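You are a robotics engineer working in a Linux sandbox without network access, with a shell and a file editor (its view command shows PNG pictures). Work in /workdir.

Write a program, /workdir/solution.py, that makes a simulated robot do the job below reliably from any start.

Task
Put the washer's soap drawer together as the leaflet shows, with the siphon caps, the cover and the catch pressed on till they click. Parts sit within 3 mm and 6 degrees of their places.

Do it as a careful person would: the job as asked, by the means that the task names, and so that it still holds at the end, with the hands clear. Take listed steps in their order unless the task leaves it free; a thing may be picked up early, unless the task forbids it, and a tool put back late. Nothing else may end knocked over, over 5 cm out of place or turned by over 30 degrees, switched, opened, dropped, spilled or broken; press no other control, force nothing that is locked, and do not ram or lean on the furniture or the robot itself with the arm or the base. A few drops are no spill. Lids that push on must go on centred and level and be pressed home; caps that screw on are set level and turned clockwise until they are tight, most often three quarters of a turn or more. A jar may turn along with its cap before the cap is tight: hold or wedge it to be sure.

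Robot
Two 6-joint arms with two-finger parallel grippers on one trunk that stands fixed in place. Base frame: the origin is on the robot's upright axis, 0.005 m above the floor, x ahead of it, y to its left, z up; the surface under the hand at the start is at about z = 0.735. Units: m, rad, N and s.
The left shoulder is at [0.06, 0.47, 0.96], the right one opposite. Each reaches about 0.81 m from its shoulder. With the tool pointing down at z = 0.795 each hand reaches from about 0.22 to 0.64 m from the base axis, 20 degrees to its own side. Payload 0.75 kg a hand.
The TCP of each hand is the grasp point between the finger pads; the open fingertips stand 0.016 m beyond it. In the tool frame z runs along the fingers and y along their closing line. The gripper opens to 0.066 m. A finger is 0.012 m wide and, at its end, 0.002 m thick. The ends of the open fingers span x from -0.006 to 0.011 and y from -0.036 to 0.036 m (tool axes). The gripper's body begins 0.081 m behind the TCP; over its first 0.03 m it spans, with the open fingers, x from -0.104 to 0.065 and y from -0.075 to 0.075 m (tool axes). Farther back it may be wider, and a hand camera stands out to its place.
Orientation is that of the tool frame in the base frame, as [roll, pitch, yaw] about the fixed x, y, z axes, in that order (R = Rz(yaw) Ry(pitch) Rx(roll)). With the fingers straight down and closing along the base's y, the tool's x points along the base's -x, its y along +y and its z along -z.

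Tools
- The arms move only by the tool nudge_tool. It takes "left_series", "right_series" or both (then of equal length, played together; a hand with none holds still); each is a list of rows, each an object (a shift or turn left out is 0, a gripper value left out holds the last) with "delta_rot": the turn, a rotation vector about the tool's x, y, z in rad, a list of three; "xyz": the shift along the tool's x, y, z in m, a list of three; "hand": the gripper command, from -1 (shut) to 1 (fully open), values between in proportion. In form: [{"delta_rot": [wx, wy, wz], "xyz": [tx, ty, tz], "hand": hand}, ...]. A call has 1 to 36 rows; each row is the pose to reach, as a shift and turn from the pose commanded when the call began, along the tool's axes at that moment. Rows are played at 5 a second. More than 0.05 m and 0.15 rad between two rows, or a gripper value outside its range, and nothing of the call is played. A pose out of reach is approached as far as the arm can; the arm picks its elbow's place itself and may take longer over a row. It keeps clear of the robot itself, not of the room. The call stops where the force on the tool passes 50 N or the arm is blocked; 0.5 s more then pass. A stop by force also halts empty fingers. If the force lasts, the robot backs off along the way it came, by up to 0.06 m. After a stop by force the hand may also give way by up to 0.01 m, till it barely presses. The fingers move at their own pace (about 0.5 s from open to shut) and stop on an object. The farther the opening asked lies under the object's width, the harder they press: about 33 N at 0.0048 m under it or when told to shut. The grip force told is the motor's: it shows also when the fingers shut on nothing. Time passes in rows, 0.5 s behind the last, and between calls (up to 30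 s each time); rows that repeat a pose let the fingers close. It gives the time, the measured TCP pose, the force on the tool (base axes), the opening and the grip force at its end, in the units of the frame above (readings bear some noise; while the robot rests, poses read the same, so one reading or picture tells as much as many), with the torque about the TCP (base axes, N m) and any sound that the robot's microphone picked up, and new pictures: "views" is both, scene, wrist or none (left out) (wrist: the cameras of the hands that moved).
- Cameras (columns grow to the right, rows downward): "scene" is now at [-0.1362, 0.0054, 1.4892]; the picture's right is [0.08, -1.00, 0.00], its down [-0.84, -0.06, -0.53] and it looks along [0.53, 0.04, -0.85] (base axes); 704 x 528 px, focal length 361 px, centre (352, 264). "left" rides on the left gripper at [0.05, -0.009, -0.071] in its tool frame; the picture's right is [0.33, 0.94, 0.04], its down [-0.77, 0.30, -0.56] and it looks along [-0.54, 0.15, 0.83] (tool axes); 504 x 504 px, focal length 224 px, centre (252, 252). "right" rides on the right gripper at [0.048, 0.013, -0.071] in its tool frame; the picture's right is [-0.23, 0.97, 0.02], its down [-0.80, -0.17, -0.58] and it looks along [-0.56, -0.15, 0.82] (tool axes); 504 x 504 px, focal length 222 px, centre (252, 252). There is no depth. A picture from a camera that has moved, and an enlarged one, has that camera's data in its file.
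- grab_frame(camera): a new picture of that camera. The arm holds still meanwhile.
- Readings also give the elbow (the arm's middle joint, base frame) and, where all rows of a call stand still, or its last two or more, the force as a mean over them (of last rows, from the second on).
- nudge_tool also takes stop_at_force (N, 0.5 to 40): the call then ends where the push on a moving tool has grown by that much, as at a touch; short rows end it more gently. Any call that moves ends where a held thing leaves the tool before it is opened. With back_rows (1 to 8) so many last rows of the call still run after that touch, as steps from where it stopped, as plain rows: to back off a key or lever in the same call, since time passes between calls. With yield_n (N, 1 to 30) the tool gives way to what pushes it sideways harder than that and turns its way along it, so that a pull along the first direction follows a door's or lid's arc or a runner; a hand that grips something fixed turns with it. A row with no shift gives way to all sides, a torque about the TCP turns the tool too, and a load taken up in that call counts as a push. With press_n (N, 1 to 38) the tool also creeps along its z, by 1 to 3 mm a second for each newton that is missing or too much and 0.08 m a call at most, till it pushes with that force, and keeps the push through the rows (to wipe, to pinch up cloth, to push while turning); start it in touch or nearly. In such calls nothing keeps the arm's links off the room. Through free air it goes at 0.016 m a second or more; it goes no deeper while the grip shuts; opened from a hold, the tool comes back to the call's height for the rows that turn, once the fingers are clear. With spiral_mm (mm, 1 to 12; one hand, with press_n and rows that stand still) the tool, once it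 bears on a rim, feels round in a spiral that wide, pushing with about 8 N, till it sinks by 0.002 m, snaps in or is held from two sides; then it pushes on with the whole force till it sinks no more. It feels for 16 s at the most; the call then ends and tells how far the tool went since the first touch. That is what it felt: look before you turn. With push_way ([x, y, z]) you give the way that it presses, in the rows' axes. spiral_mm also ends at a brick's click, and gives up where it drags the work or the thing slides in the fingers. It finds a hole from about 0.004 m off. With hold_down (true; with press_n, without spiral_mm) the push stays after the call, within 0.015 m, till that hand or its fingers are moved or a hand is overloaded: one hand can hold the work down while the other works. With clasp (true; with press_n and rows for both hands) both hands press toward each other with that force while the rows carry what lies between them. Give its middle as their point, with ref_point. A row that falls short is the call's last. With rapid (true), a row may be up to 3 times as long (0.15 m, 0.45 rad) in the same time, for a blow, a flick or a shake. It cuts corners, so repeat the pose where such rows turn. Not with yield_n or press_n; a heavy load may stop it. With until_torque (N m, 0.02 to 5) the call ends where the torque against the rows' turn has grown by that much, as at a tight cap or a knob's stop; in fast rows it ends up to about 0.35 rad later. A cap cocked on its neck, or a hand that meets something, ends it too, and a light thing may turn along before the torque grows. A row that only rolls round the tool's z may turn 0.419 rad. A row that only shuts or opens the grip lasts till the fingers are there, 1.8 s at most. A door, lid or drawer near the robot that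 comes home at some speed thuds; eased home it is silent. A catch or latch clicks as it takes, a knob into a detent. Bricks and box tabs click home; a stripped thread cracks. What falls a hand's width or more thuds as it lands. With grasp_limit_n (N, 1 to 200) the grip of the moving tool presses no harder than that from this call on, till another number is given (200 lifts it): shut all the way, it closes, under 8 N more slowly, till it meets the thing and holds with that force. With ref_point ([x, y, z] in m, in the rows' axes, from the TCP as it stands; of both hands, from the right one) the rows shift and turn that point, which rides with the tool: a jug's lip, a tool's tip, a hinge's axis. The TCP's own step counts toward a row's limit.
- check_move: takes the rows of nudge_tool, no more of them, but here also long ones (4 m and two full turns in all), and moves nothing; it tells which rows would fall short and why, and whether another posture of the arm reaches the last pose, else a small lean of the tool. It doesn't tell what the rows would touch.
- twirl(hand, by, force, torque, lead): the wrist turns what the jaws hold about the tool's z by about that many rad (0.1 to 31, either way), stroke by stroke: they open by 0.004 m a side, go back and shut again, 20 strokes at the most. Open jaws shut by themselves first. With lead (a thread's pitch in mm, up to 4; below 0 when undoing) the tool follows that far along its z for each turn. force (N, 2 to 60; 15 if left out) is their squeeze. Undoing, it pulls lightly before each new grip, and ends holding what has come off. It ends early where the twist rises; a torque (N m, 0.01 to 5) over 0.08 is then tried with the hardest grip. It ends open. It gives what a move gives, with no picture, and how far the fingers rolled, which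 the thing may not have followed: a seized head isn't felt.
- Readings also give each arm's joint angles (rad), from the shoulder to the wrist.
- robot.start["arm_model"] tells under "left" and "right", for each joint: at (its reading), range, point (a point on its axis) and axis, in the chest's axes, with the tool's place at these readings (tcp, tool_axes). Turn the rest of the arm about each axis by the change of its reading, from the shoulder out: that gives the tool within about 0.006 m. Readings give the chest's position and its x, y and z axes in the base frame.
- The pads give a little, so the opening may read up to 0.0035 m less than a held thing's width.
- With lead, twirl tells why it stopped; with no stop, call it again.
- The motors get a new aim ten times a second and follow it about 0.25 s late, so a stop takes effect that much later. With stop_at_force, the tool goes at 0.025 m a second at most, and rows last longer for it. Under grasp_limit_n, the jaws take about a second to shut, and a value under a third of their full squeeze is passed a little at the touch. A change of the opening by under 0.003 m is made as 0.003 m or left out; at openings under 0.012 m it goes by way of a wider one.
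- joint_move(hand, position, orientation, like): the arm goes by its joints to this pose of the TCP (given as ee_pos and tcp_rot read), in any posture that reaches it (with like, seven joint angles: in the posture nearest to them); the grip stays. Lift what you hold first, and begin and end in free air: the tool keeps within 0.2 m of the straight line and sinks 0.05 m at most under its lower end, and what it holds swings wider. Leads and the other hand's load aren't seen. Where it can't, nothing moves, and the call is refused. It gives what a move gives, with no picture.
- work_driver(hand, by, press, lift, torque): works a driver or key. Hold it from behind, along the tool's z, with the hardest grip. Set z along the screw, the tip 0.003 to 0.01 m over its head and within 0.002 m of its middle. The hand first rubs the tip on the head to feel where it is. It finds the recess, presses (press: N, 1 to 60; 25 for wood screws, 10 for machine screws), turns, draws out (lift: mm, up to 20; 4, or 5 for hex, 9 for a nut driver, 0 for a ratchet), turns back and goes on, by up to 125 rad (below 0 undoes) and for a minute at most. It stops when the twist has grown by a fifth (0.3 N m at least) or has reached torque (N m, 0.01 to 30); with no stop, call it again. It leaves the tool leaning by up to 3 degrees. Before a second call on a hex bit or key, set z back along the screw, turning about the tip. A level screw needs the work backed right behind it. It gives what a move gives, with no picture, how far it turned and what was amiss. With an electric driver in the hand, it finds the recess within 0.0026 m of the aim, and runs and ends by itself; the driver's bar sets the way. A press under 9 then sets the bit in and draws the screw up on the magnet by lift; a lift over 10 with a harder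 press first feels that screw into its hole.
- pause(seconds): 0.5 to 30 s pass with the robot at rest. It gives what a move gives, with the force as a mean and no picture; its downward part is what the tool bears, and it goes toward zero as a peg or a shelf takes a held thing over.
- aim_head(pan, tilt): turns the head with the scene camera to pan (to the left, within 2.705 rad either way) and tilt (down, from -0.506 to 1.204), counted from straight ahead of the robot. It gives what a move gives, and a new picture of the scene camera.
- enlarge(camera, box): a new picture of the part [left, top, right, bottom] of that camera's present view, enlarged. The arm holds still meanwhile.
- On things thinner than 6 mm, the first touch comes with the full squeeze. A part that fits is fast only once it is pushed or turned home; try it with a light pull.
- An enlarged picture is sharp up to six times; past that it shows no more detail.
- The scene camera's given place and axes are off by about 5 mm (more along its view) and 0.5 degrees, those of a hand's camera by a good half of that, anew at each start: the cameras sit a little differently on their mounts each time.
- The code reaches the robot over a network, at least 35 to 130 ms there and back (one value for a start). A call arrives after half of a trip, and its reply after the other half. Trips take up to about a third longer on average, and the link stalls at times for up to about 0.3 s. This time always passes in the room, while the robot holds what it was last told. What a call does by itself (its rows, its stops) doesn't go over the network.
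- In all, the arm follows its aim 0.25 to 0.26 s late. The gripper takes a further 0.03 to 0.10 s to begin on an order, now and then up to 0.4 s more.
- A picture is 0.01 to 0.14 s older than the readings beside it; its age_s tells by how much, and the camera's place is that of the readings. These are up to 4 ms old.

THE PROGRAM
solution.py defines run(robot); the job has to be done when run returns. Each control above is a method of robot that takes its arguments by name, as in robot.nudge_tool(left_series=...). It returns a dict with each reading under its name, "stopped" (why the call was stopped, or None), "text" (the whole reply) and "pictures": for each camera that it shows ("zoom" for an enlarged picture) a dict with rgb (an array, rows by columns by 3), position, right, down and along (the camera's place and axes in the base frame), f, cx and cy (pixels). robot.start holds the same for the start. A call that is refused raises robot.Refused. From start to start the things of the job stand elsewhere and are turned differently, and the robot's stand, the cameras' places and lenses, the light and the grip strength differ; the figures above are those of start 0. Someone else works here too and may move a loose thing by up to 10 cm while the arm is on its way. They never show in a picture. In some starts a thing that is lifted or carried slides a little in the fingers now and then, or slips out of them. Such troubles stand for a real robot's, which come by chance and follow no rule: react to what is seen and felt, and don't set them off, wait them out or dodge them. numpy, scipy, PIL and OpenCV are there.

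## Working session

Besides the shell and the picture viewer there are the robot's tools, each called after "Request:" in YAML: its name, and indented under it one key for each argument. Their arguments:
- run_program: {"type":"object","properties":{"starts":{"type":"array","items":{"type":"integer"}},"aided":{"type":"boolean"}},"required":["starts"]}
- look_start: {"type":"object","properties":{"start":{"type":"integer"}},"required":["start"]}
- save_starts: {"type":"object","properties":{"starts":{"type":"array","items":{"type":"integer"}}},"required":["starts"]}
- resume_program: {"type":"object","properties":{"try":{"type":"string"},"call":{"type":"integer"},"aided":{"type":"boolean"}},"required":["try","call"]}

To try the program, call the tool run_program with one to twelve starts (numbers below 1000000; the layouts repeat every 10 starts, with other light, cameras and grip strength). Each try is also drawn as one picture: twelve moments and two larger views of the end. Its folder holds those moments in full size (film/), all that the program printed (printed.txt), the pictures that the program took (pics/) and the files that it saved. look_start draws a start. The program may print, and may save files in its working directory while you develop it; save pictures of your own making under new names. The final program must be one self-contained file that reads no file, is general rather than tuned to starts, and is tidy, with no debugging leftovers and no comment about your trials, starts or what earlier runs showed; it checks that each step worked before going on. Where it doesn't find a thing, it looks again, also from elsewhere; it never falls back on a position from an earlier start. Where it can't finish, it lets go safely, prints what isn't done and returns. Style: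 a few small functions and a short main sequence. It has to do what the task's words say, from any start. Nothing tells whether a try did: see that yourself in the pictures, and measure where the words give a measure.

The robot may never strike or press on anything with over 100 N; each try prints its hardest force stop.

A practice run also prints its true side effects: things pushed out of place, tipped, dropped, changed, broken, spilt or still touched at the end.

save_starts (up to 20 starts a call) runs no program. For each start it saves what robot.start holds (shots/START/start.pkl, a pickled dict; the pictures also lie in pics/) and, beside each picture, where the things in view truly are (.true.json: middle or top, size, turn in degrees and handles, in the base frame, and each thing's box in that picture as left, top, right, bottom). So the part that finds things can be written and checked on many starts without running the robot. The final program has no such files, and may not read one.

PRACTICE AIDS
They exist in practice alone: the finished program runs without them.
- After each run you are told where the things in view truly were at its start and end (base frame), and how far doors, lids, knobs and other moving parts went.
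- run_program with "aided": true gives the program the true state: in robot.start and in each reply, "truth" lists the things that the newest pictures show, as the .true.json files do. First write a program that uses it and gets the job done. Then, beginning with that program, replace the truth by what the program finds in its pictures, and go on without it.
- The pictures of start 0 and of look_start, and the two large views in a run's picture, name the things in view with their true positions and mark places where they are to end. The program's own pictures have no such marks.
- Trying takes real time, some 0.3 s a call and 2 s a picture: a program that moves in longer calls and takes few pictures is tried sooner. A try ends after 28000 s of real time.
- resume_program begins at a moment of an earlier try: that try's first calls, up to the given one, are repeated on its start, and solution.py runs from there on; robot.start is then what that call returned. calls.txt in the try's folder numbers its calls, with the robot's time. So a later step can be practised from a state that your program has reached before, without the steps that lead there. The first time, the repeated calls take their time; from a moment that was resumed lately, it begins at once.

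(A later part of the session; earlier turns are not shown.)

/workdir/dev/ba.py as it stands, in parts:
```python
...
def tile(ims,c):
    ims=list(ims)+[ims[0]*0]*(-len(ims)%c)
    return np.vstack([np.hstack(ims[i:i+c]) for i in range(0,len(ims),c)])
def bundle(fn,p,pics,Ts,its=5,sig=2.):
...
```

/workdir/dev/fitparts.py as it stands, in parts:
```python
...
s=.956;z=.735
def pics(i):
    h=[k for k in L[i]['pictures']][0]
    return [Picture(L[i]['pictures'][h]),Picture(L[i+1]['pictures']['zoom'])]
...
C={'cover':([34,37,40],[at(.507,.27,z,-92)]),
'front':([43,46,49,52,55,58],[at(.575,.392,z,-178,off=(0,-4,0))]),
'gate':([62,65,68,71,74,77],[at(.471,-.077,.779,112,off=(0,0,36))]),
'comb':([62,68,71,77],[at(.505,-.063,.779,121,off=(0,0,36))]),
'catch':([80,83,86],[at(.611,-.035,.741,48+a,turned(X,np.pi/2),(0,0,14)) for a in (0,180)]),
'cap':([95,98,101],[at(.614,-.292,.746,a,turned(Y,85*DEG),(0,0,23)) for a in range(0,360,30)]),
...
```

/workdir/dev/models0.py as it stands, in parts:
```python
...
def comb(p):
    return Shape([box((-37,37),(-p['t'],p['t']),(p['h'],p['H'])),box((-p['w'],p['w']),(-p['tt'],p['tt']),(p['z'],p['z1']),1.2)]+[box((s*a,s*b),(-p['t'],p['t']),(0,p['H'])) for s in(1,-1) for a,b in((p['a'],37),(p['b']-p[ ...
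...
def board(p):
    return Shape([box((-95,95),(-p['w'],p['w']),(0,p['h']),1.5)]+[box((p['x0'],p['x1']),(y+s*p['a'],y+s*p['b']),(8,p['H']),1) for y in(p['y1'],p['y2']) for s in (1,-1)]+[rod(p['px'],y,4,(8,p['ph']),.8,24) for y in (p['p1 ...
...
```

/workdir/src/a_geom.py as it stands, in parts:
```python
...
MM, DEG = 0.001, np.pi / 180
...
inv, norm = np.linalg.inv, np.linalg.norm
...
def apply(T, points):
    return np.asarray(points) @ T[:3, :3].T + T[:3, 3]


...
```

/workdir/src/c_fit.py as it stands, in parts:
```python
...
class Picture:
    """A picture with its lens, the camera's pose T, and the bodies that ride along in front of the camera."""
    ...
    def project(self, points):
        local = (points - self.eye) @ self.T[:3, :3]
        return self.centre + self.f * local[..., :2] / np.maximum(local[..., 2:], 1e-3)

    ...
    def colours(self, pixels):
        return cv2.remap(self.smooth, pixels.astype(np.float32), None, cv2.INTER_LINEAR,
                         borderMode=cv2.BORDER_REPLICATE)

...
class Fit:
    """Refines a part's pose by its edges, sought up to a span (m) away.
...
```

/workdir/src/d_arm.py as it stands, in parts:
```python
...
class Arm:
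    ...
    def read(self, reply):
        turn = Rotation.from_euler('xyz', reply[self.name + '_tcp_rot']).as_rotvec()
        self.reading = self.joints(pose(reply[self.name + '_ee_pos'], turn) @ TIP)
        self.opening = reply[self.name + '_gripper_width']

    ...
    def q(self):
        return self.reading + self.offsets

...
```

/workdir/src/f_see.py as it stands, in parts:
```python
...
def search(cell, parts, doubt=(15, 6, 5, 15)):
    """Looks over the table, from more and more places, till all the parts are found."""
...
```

View /tmp/s.png

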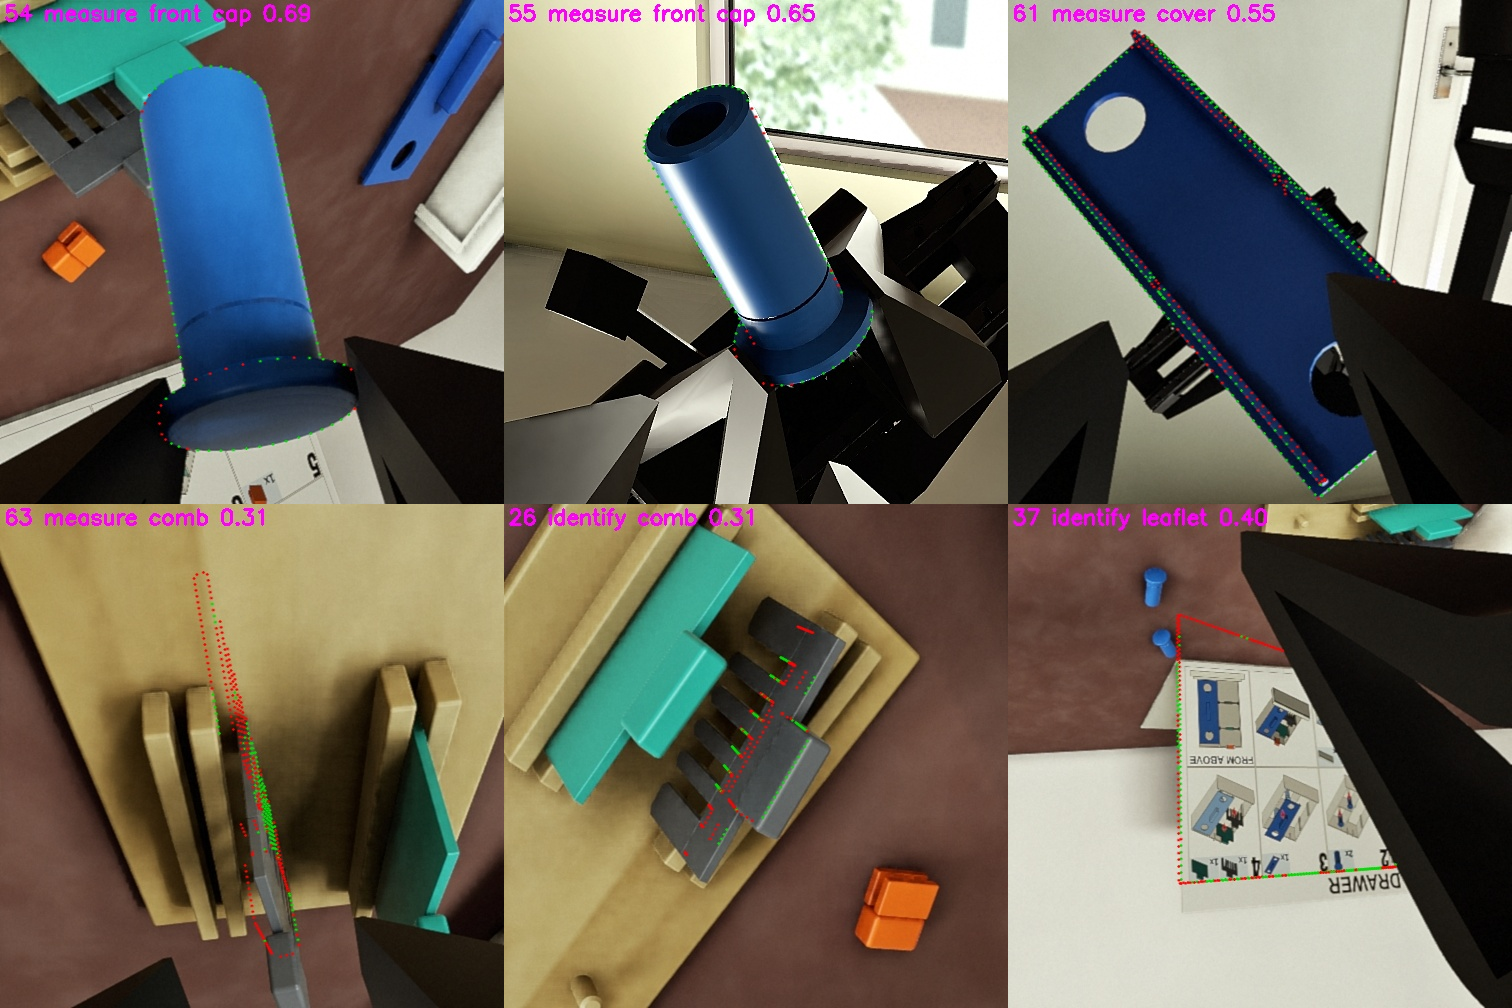

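```bash
cd /workdir && cat > /tmp/b.py <<'E'
import sys;sys.argv=['x']
exec(open('dev/fitparts.py').read())
P['board'].update(x0=-85,x1=5,a=2.3,b=8.9,p1=32,p2=-32,ph=24)
idx=[62,65,68,71,77,92];S=board(P['board']);pp=[pics(i) for i in idx];B=C['board'][1][0]
Ts=[search(S,B,p,30).T@inv(B)@C['comb'][1][0] for p in pp]
# rectified views of the comb
ims=[]
for T,p in zip(Ts,pp):
    T=Fit(comb(P['comb']),T,p,[.002]*3+[.003,.003,.02],8).T
    x,z=np.meshgrid(np.arange(-42,42,1/6),np.arange(78,-6,-1/6));sg=np.sign(apply(inv(T),p[1].T[:3,3])[1])
    im=p[1].colours(p[1].project(apply(T,np.stack([x,x*0+1.5*sg,z],-1)*MM)))
    im=np.uint8(np.clip((im/255)**.6*255,0,255));im[:,12::60]=im[:,12::60]//2+[127,0,0];im[48::60]=im[48::60]//2+[127,0,0];ims.append(im[...,::-1])
N=pickle.load(open('runs/013_start0/notes.pkl','rb'))
def npic(q):
    p=Picture(dict(rgb=cv2.imdecode(q['jpg'],1),f=q['f'],cx=q['cx'],cy=q['cy'],right=X,down=Y,along=Z,position=X),q['T']);return p
im=npic(N[60]['pics'][0]).rgb[...,::-1];g=lambda im:cv2.resize(np.uint8((im/255)**.5*255),(504,504),interpolation=cv2.INTER_CUBIC)
cv2.imwrite('/tmp/s.png',tile([ims[2],ims[4],ims[5],g(im[20:170,5:155]),g(im[380:504,260:384]),g(npic(N[54]['pics'][0]).rgb[70:200,130:260,::-1])],3))
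pp=[[npic(n['pics'][0])] for n in N if n['what']=='sighting'];Ts=[n['T'] for n in N if n['what']=='sighting']
P['shell'].update(Hc=54,px=39.25,pr=4.5,rx=-34.25,r0=11.8,r1=14.8,rz0=40,ga=1.9,gb=5,gh=58)
bundle(shell,P['shell'],pp,Ts,6,3)
E
python /tmp/b.py
```

```text
[0.7  0.75 0.63 0.65 0.7  0.71 0.72 0.9  0.75 0.86 0.89 0.83 0.85 0.88]
W=74.94(0.0), H=59.63(0.4), t=3.03(0.0), d=4.98(0.0), c=0.06(0.1), Hc=59.29(0.4), F=83.12(0.1), ch=5.06(0.4), cw=2.94(0.2), px=39.14(0.0), pr=4.22(0.0), ph=39.83(0.4), p1=-51.78(0.1), p2=52.14(0.1), rx=-34.25(0.0), r0=11.89(0.0), r1=14.64(0.0), ry0=102.94(0.0), ry1=113.17(0.0), rz0=40.22(0.5), rz1=61.55(0.4), g1=-29.91(0.1), g2=52.03(0.0), gw=4.93(0.0), ga=1.80(0.0), gb=5.03(0.0), gh=57.79(0.4)
```

View /tmp/s.png

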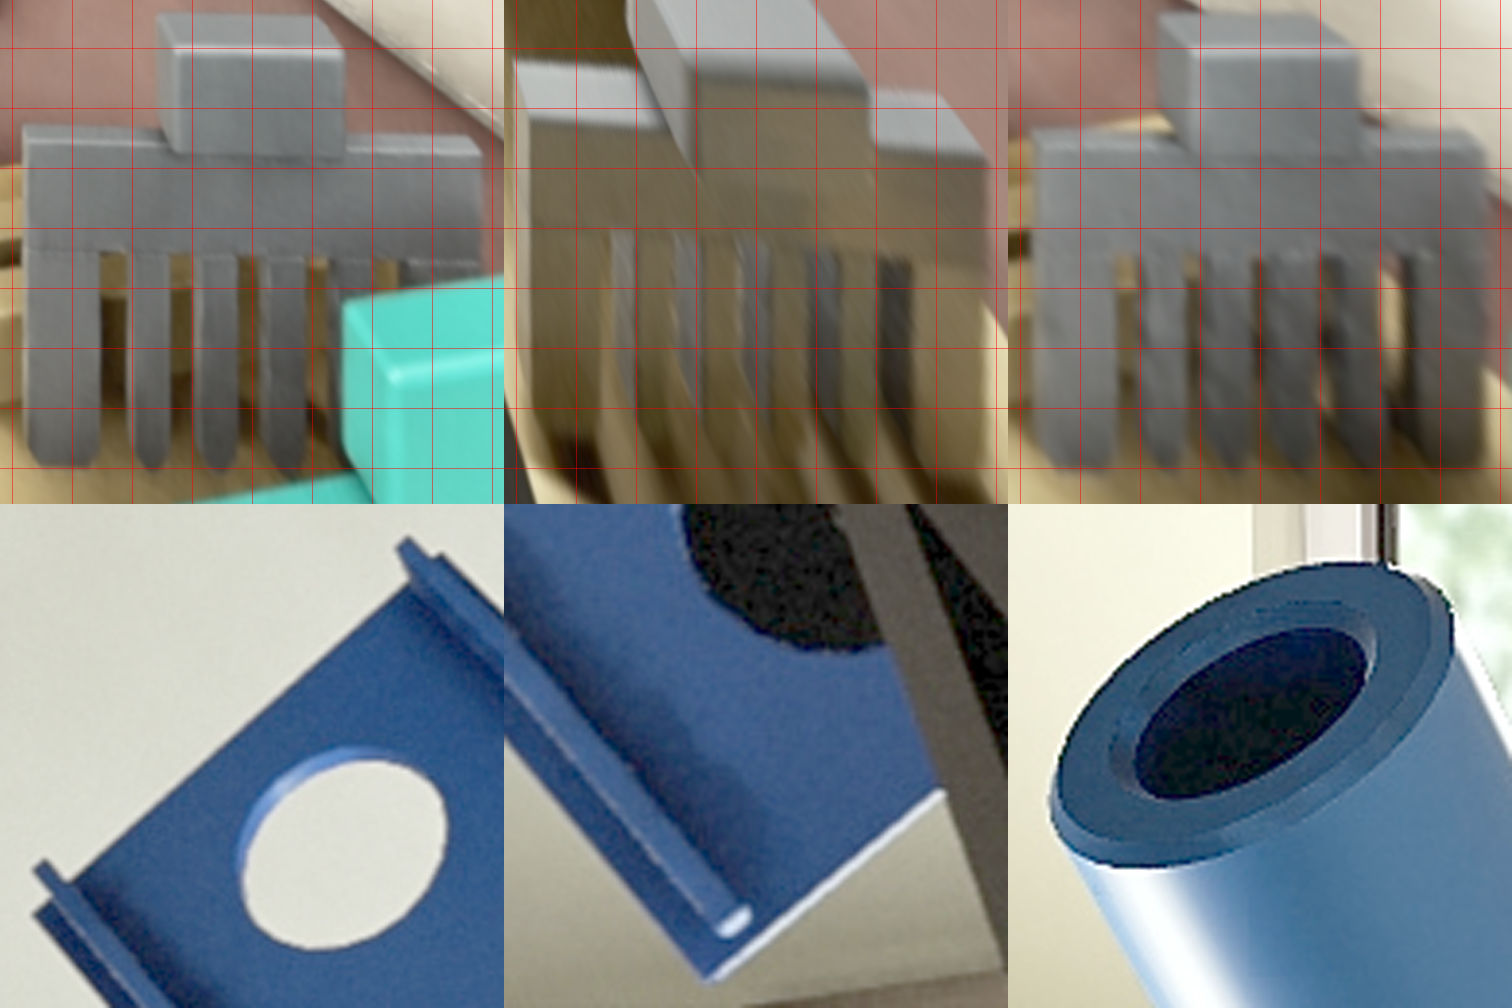

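```bash
cd /workdir && wc -l src/*.py dev/*.py && cat src/a_geom.py src/b_parts.py
```

```text
  207 src/a_geom.py
  122 src/b_parts.py
  152 src/c_fit.py
  164 src/d_arm.py
  107 src/e_cell.py
  162 src/f_see.py
  127 src/g_plan.py
   73 src/h_handle.py
  141 dev/a_geom_old.py
   46 dev/ba.py
   75 dev/base0.py
  102 dev/c_fit_old.py
   48 dev/debug.py
    5 dev/ed.py
   27 dev/exp1.py
   56 dev/fitfinger.py
   21 dev/fitparts.py
   36 dev/models0.py
   10 dev/show.py
 1681 total
"""Assembles the washer's soap drawer with two arms, guided by the hand cameras.

Parts are found by colour and measured by fitting their edges. Each is taken by a hand that
can seat it (laid down and taken anew where need be), steered in while both cameras watch,
pressed home and checked.
"""
import functools
import itertools

import cv2
import numpy as np
from scipy.optimize import least_squares
from scipy.spatial import ConvexHull
from scipy.spatial.transform import Rotation

MM, DEG = 0.001, np.pi / 180
X, Y, Z = np.eye(3)
inv, norm = np.linalg.inv, np.linalg.norm


class Setback(Exception):
    """A step did not work out; it may be tried again."""


# ---------------------------------------------------------------- geometry

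def unit(v):
    return v / (norm(v, axis=-1, keepdims=True) + 1e-12)


def dots(a, b):
    return np.einsum('...i,...i', a, b)


def shifted(places):
    """4 x 4 poses from one or many shifts."""
    T = np.tile(np.eye(4), np.shape(places)[:-1] + (1, 1))
    T[..., :3, 3] = places
    return T


def turned(axis, angles):
    """4 x 4 poses from one or many turns about an axis."""
    K = np.zeros((4, 4))
    K[:3, :3] = np.cross(np.eye(3), axis)
    angles = np.asarray(angles, float)[..., None, None]
    return np.eye(4) + np.sin(angles) * K + (1 - np.cos(angles)) * (K @ K)


def pose(place, turn):
    """A pose from a place and a rotation vector."""
    return shifted(place) @ turned(unit(np.asarray(turn, float)), norm(turn))


def about(point, turn):
    return pose(point, turn) @ shifted(-point)


def turn_of(T):
    return Rotation.from_matrix(T[..., :3, :3]).as_rotvec()


def apply(T, points):
    return np.asarray(points) @ T[:3, :3].T + T[:3, 3]


def chains(*links):
    """Every product of one pose from each of the lists."""
    return functools.reduce(lambda a, b: (a.reshape(-1, 1, 4, 4) @ b).reshape(-1, 4, 4), map(np.asarray, links))


def spins(count):
    return turned(Z, np.arange(count) * 2 * np.pi / count)


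def swing(a, b):
    """The shortest rotation vector that takes direction a to direction b."""
    return unit(np.cross(a, b)) * np.arccos(np.clip(unit(a) @ unit(b), -1, 1))


def line(a, b, step):
    """Poses on the straight way from a to b, about a step apart."""
    shift, turn = b[:3, 3] - a[:3, 3], turn_of(inv(a) @ b)
    count = int(np.ceil(max(norm(shift), 0.2 * norm(turn), 1e-6) / step))
    return [shifted(shift * t) @ a @ pose((0, 0, 0), turn * t) for t in np.arange(1, count + 1) / count]


def cheapest(costs, extra, tries=400):
    """The index with the least cost plus extra(index), which is only worked out where it could win."""
    best, least = None, np.inf
    for index in np.argsort(costs)[:tries]:
        if costs[index] >= least:
            break
        total = costs[index] + extra(index)
        if total < least:
            best, least = index, total
    return best, least


class Solid:
    """A convex body: the hull of its corners, grown by a rounding radius."""

    def __init__(self, corners, radius):
        self.corners, self.radius = corners, radius
        hull = ConvexHull(corners)
        planes = np.unique(hull.equations.round(7), axis=0)
        self.normals, self.offsets = planes[:, :3], planes[:, 3] - radius
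        self.edges = []
        for i, neighbours in enumerate(hull.neighbors):
            for j in neighbours[neighbours > i]:
                n1, n2 = hull.equations[i, :3], hull.equations[j, :3]
                if n1 @ n2 < 0.9999:
                    a, b = corners[list(set(hull.simplices[i]) & set(hull.simplices[j]))]
                    self.edges.append((a, b, n1, n2))

    def beads(self, step):
        """Rows of point, tangent, the two faces' normals and radius, strung along the edges."""
        return np.array([[*(a + (b - a) * t), *tangent, *n1, *n2, self.radius]
                         for a, b, n1, n2 in self.edges
                         for n, tangent in [(max(1, round(norm(b - a) / step)), unit(b - a))]
                         for t in (np.arange(n) + 0.5) / n])

    def distance(self, points):
        return (points @ self.normals.T + self.offsets).max(axis=-1)

    def crossing(self, eye, points):
        """Where each ray from the eye enters the body (1 at its point, inf if it misses)."""
        rate = (points - eye) @ self.normals.T + 1e-12
        t = -(self.normals @ eye + self.offsets) / rate
        enter, leave = np.where(rate < 0, t, 0).max(axis=1), np.where(rate > 0, t, np.inf).min(axis=1)
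        return np.where(enter < leave, enter, np.inf)


def hull(corners, radius=0.0):
    return np.array(list(corners), float), radius


def box(xs, ys, zs, radius=0.0):
    return hull(itertools.product(*[(min(s) + radius, max(s) - radius) for s in (xs, ys, zs)]), radius)


def rod(x, y, r, zs, radius=0.0, sides=20):
    return hull([(x + (r - radius) * np.cos(a), y + (r - radius) * np.sin(a), z)
                 for a in np.arange(sides) * 2 * np.pi / sides for z in (zs[0] + radius, zs[1] - radius)], radius)


class Shape:
    """A union of hulls (in mm, times a scale), with points strung along the edges that a camera can see."""

    def __init__(self, hulls, step, scale=1.0, holes=()):
        self.solids, holes = ([Solid(c * scale * MM, r * scale * MM) for c, r in group] for group in (hulls, holes))
        rows = []
        for solid in self.solids:
            beads = solid.beads(step * MM)
            skin = beads[:, :3] + solid.radius * unit(beads[:, 6:9] + beads[:, 9:12])
            gaps = [other.distance(skin) for other in self.solids if other is not solid]
            rows.append(beads[np.min(gaps, axis=0) > 0.05 * MM] if gaps else beads)
        for hole in holes:
            beads = hole.beads(step * MM)
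            beads[:, [6, 7, 9, 10]] *= -1
            rows.append(beads[np.maximum(beads[:, 8], beads[:, 11]) > 0.9])
        self.points, self.tangents, self.n1, self.n2, self.radii = np.split(np.vstack(rows), [3, 6, 9, 12], axis=1)
        self.skin = self.points + self.radii * unit(self.n1 + self.n2)
        self.corners = np.vstack([solid.corners for solid in self.solids])
        self.low = np.min([s.corners.min(axis=0) - s.radius for s in self.solids], axis=0)
        self.high = np.max([s.corners.max(axis=0) + s.radius for s in self.solids], axis=0)
        self.middle, self.reach = (self.low + self.high) / 2, norm(self.high - self.low) / 2

    def foot(self, T):
        """The height of the lowest point at one or many poses."""
        return T[..., 2, 3] + np.min([(T[..., 2, :3] @ s.corners.T).min(axis=-1) - s.radius
                                      for s in self.solids], axis=0)

    def gap(self, points, limit):
        """The least distance to the points, up to a limit."""
        points = points[((points > self.low - limit) & (points < self.high + limit)).all(axis=1)]
        return min(s.distance(points).min(initial=limit) for s in self.solids) if len(points) else limit

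    def crossing(self, eye, points):
        return np.min([s.crossing(eye, points) for s in self.solids], axis=0)

    def edges_from(self, eye):
        """Visible edge points, their tangents and outward directions, and which lie on the outline."""
        f1, f2 = (dots(n, eye - self.points) > self.radii[:, 0] for n in (self.n1, self.n2))
        crease = f1 & f2 & (dots(self.n1, self.n2) < 0.5) & (self.radii[:, 0] == 0)
        keep = (f1 != f2) | crease
        points, tangents, radii = self.points[keep], self.tangents[keep], self.radii[keep]
        ridge = unit(self.n1 + self.n2)[keep]
        out = unit(np.cross(tangents, eye - points))
        out *= np.sign(dots(out, ridge) + 1e-9)[:, None]
        points = points + radii * out
        lift = out * 0.75 * radii + ridge * 0.1 * MM
        seen = self.crossing(eye, points + lift) > 1
        outline = np.isinf(self.crossing(eye, (points + lift + out * 0.5 * MM)[seen])) & ~crease[keep][seen]
        return points[seen], tangents[seen], out[seen], outline


def clearance(bodies, others, limit):
    """The least gap between two lists of (shape, pose), up to a limit."""
    least = limit
    for (a, Ta), (b, Tb) in itertools.product(bodies, others):
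        if norm(apply(Ta, a.middle) - apply(Tb, b.middle)) < a.reach + b.reach + limit and least > -2 * MM:
            T = inv(Tb) @ Ta
            least = min(least, b.gap(apply(T, a.skin), limit), a.gap(apply(inv(T), b.skin), limit))
    return least


# ---------------------------------------------------------------- the parts (sizes in mm, at scale 1)

# hue (degrees), saturation and value ranges; and how the colour differs from what lies around it
COLOURS = {'blue': ((197, 240), (0.4, 1), (0.12, 1), (-0.7, 0, 0.7)),
           'teal': ((145, 190), (0.25, 1), (0.1, 1), (-0.7, 0.7, 0)),
           'orange': ((10, 38), (0.76, 1), (0.4, 1), (0.7, 0, -0.7)),
           'wood': ((33, 62), (0.27, 0.7), (0.45, 1), (0.3, 0.7, 0)),
           'grey': ((0, 360), (0, 0.24), (0.1, 0.6), (-0.9, 0, 0.55)),
           'white': ((0, 360), (0, 0.28), (0.35, 1), (0, 0.5, 0.5)),
           'print': ((0, 360), (0, 0.28), (0.35, 1), (0, 0.5, 0.5)),
           'black': ((0, 360), (0, 1), (0, 0.25), (-0.6, -0.6, -0.5))}
UPRIGHT, BOTH = np.eye(4)[None], (1, -1)
FLAT, ON_END, UPENDED = turned(X, [np.pi / 2]), turned(Y, [np.pi / 2]), turned(X, [np.pi])
LEANS, ALL_ROUND = range(-45, 46, 15), range(-180, 180, 15)
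SOFTENER_X, MAIN_X = 39.25, -34.25                      # the middles of the shell's two sides


class Part:
    """A thing on the table: its looks, how it can rest and be gripped, and where it belongs on the shell."""

    def __init__(self, name, colour, shape, scale, rests=(UPRIGHT,), twins=1, grasps=(), seat=None,
                 entry=0, travel=0, clicks=False):
        self.name, self.colour, self.shape, self.clicks = name, colour, shape, clicks
        self.rests = np.array([shifted(-Z * shape.foot(R)) @ R for R in np.vstack(rests) @ shifted(-shape.middle)])
        self.twins = spins(twins)                       # the turns that leave it looking the same
        if grasps:
            self.grasps, self.widths, self.grasp_costs, self.seat_costs = map(np.array, zip(*grasps))
            self.grasps[:, :3, 3] *= scale * MM
            self.widths = self.widths * scale * MM
        self.seat = None if seat is None else shifted(np.array(seat) * scale * MM)
        self.entry, self.travel = entry * scale * MM, travel * scale * MM  # first touch above the seat; how far to guide it
        self.T, self.seated = None, False

    @property
    def middle(self):
        return apply(self.T, self.shape.middle)

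    @property
    def body(self):
        return self.shape, self.T


def pinches(point, across, width, angles, depth=0, cost=0.0, seat_cost=np.inf):
    """Grasps that close along an axis, with the hand swung about that axis and the tips a depth past the point."""
    toward = -Y if across is Z else -Z
    square = np.eye(4)
    square[:3, :3] = np.array([np.cross(across, toward), across, toward]).T
    return [(shifted(point) @ turned(across, angle * DEG) @ square @ flip @ shifted(Z * depth), width, cost, seat_cost)
            for angle in angles for flip in spins(2)]


def shell_part(scale):
    walls = [box((-74, 74), (-109, 109), (0.2, 3)), box((5, 74), (-1.5, 1.5), (1, 60)), box((-75, 75), (107, 110), (0, 60)),
             *(box((x - 1.5, x + 1.5), (-109, 109), (0, 60)) for x in (-73.5, 5, 73.5))]
    flange = hull((s * x, y, z) for s in BOTH for x, z in ((83, 0), (83, 55), (80, 60)) for y in (-110, -107))
    posts = [rod(SOFTENER_X, s * 52, 4.5, (1, 40), 1.8, 12) for s in BOTH]
    ribs = [box((MAIN_X + s * 11.8, MAIN_X + s * 14.8), (103, 113), (40, 62)) for s in BOTH]
    guides = [hull((x, at + s * y, z) for x in xs for y, z in ((1.9, 1), (5, 1), (5, 58), (4, 58), (1.9, 54)))
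              for at in (-30, 52) for xs in ((-74, -67), (-1.5, 5)) for s in BOTH]
    grasps = (pinches((5, 15, 44), X, 3, LEANS) + pinches((-73.5, 10, 40), X, 3, LEANS, cost=4)
              + pinches((-30, -108.5, 40), Y, 3, LEANS, cost=5) + pinches((-8, 108.5, 45), Y, 3, LEANS, cost=5))
    return Part('shell', 'white', Shape([*walls, flange, *posts, *ribs, *guides], 3, scale), scale, grasps=grasps)


def cap_part(scale, name, y):
    shape = Shape([rod(0, 0, 9, (0, 44), 1, 40), rod(0, 0, 13, (43, 46), 0.5, 40)], 1.5, scale)
    grasps = (pinches((0, 0, 44.5), Y, 26, range(0, 61, 15), 5, seat_cost=0)
              + pinches((0, 0, 44.5), Y, 26, range(75, 136, 15), 5, 1) + pinches((0, 0, 24), Y, 18, range(75, 136, 15), 3))
    return Part(name, 'blue', shape, scale, (turned(Y, [-84.6 * DEG]), UPRIGHT, UPENDED), 24, grasps,
                (SOFTENER_X, y, 5), 35, 20, True)


def cover_part(scale):
    lips = [box((s * 30, s * 32.2), (e * 3, e * 97), (0, 8.5)) for s in BOTH for e in BOTH]
    shape = Shape([box((-35.75, 35.75), (-100, 100), (8, 10)), box((-6, 6), (-27.7, 27.7), (8.5, 26), 1.5), *lips],
                  3, scale, [rod(0, s * 75, 14, (8, 10), 0, 32) for s in BOTH])
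    return Part('cover', 'blue', shape, scale, twins=2, grasps=pinches((0, 0, 17), X, 12, LEANS, 2, seat_cost=0),
                seat=(SOFTENER_X, 0, 52), entry=8, travel=8, clicks=True)


def divider_part(scale, name, colour, plates, y):
    shape = Shape([*plates, box((-14, 14), (-4, 4), (54, 72), 1.4)], 1.5, scale)
    grasps = (pinches((0, 0, 62), Y, 8, LEANS, 3, seat_cost=0)
              + pinches((0, 0, 62), X, 28, range(-135, 136, 15), -1, 2, 2))
    return Part(name, colour, shape, scale, (UPRIGHT, turned(X, [87.4 * DEG])), 2, grasps, (MAIN_X, y, 3), 57, 57)


def catch_part(scale):
    legs = [box((-11, 11), (s * 1.9, s * 6.5), (0, 14), 0.8) for s in BOTH]
    grasps = (pinches((0, 0, 20), Y, 13, ALL_ROUND, 3, seat_cost=0) + pinches((0, 0, 18), X, 22, ALL_ROUND, 1, seat_cost=8)
              + pinches((0, 0, 14), Z, 28, ALL_ROUND, 1, 1))
    return Part('catch', 'orange', Shape([box((-11, 11), (-6.5, 6.5), (14, 28), 2.3), *legs], 0.8, scale), scale,
                (FLAT, UPRIGHT, ON_END, UPENDED), 2, grasps, (MAIN_X, 108.5, 46), 16, 12, True)


def front_part(scale):
    frame = [box((-87.6, 87.6), (-3, 8), (60, 64)), *(box((s * 83.8, s * 87.6), (-3, 8), (0, 61)) for s in BOTH),
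             *(box((s * 76.6, s * 85), (4.5, 8), (0, 61)) for s in BOTH)]
    return Part('front', 'white', Shape([box((-100, 100), (-18, 0), (0, 82), 2.6), *frame], 3, scale), scale,
                grasps=pinches((0, -9, 71), Y, 18, LEANS, 3, seat_cost=0), seat=(0, -110.6, 0), entry=60, travel=60)


def board_part(scale):
    rails = [box((-85, 5), (y + s * 2.3, y + s * 8.9), (8, 26), 1) for y in (-30, 30) for s in BOTH]
    pegs = [rod(60, y, 4, (8, 24), 0.8, 12) for y in (-32, 32)]
    return Part('board', 'wood', Shape([box((-95, 95), (-60, 60), (0, 10), 1.5), *rails, *pegs], 3, scale), scale)


def leaflet_part():
    sheet = hull((x + t, y, z) for x, z in ((0, 0), (110, 287)) for y in (-215, 215) for t in (0, 4))
    return Part('leaflet', 'print', Shape([sheet], 6), 1)


def loose_parts(scale):
    """The parts that go on the shell, in the leaflet's order."""
    teeth = [box((s * a, s * b), (-1.5, 1.5), (0, 54)) for s in BOTH for a, b in ((3, 9), (15, 21), (27, 37))]
    return [cap_part(scale, 'rear cap', 52), cap_part(scale, 'front cap', -52), cover_part(scale),
            divider_part(scale, 'comb', 'grey', [box((-37, 37), (-1.5, 1.5), (40, 54)), *teeth], -30),
            divider_part(scale, 'gate', 'teal', [box((-37, 37), (-1.5, 1.5), (0, 54))], 52),
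            catch_part(scale), front_part(scale)]
```

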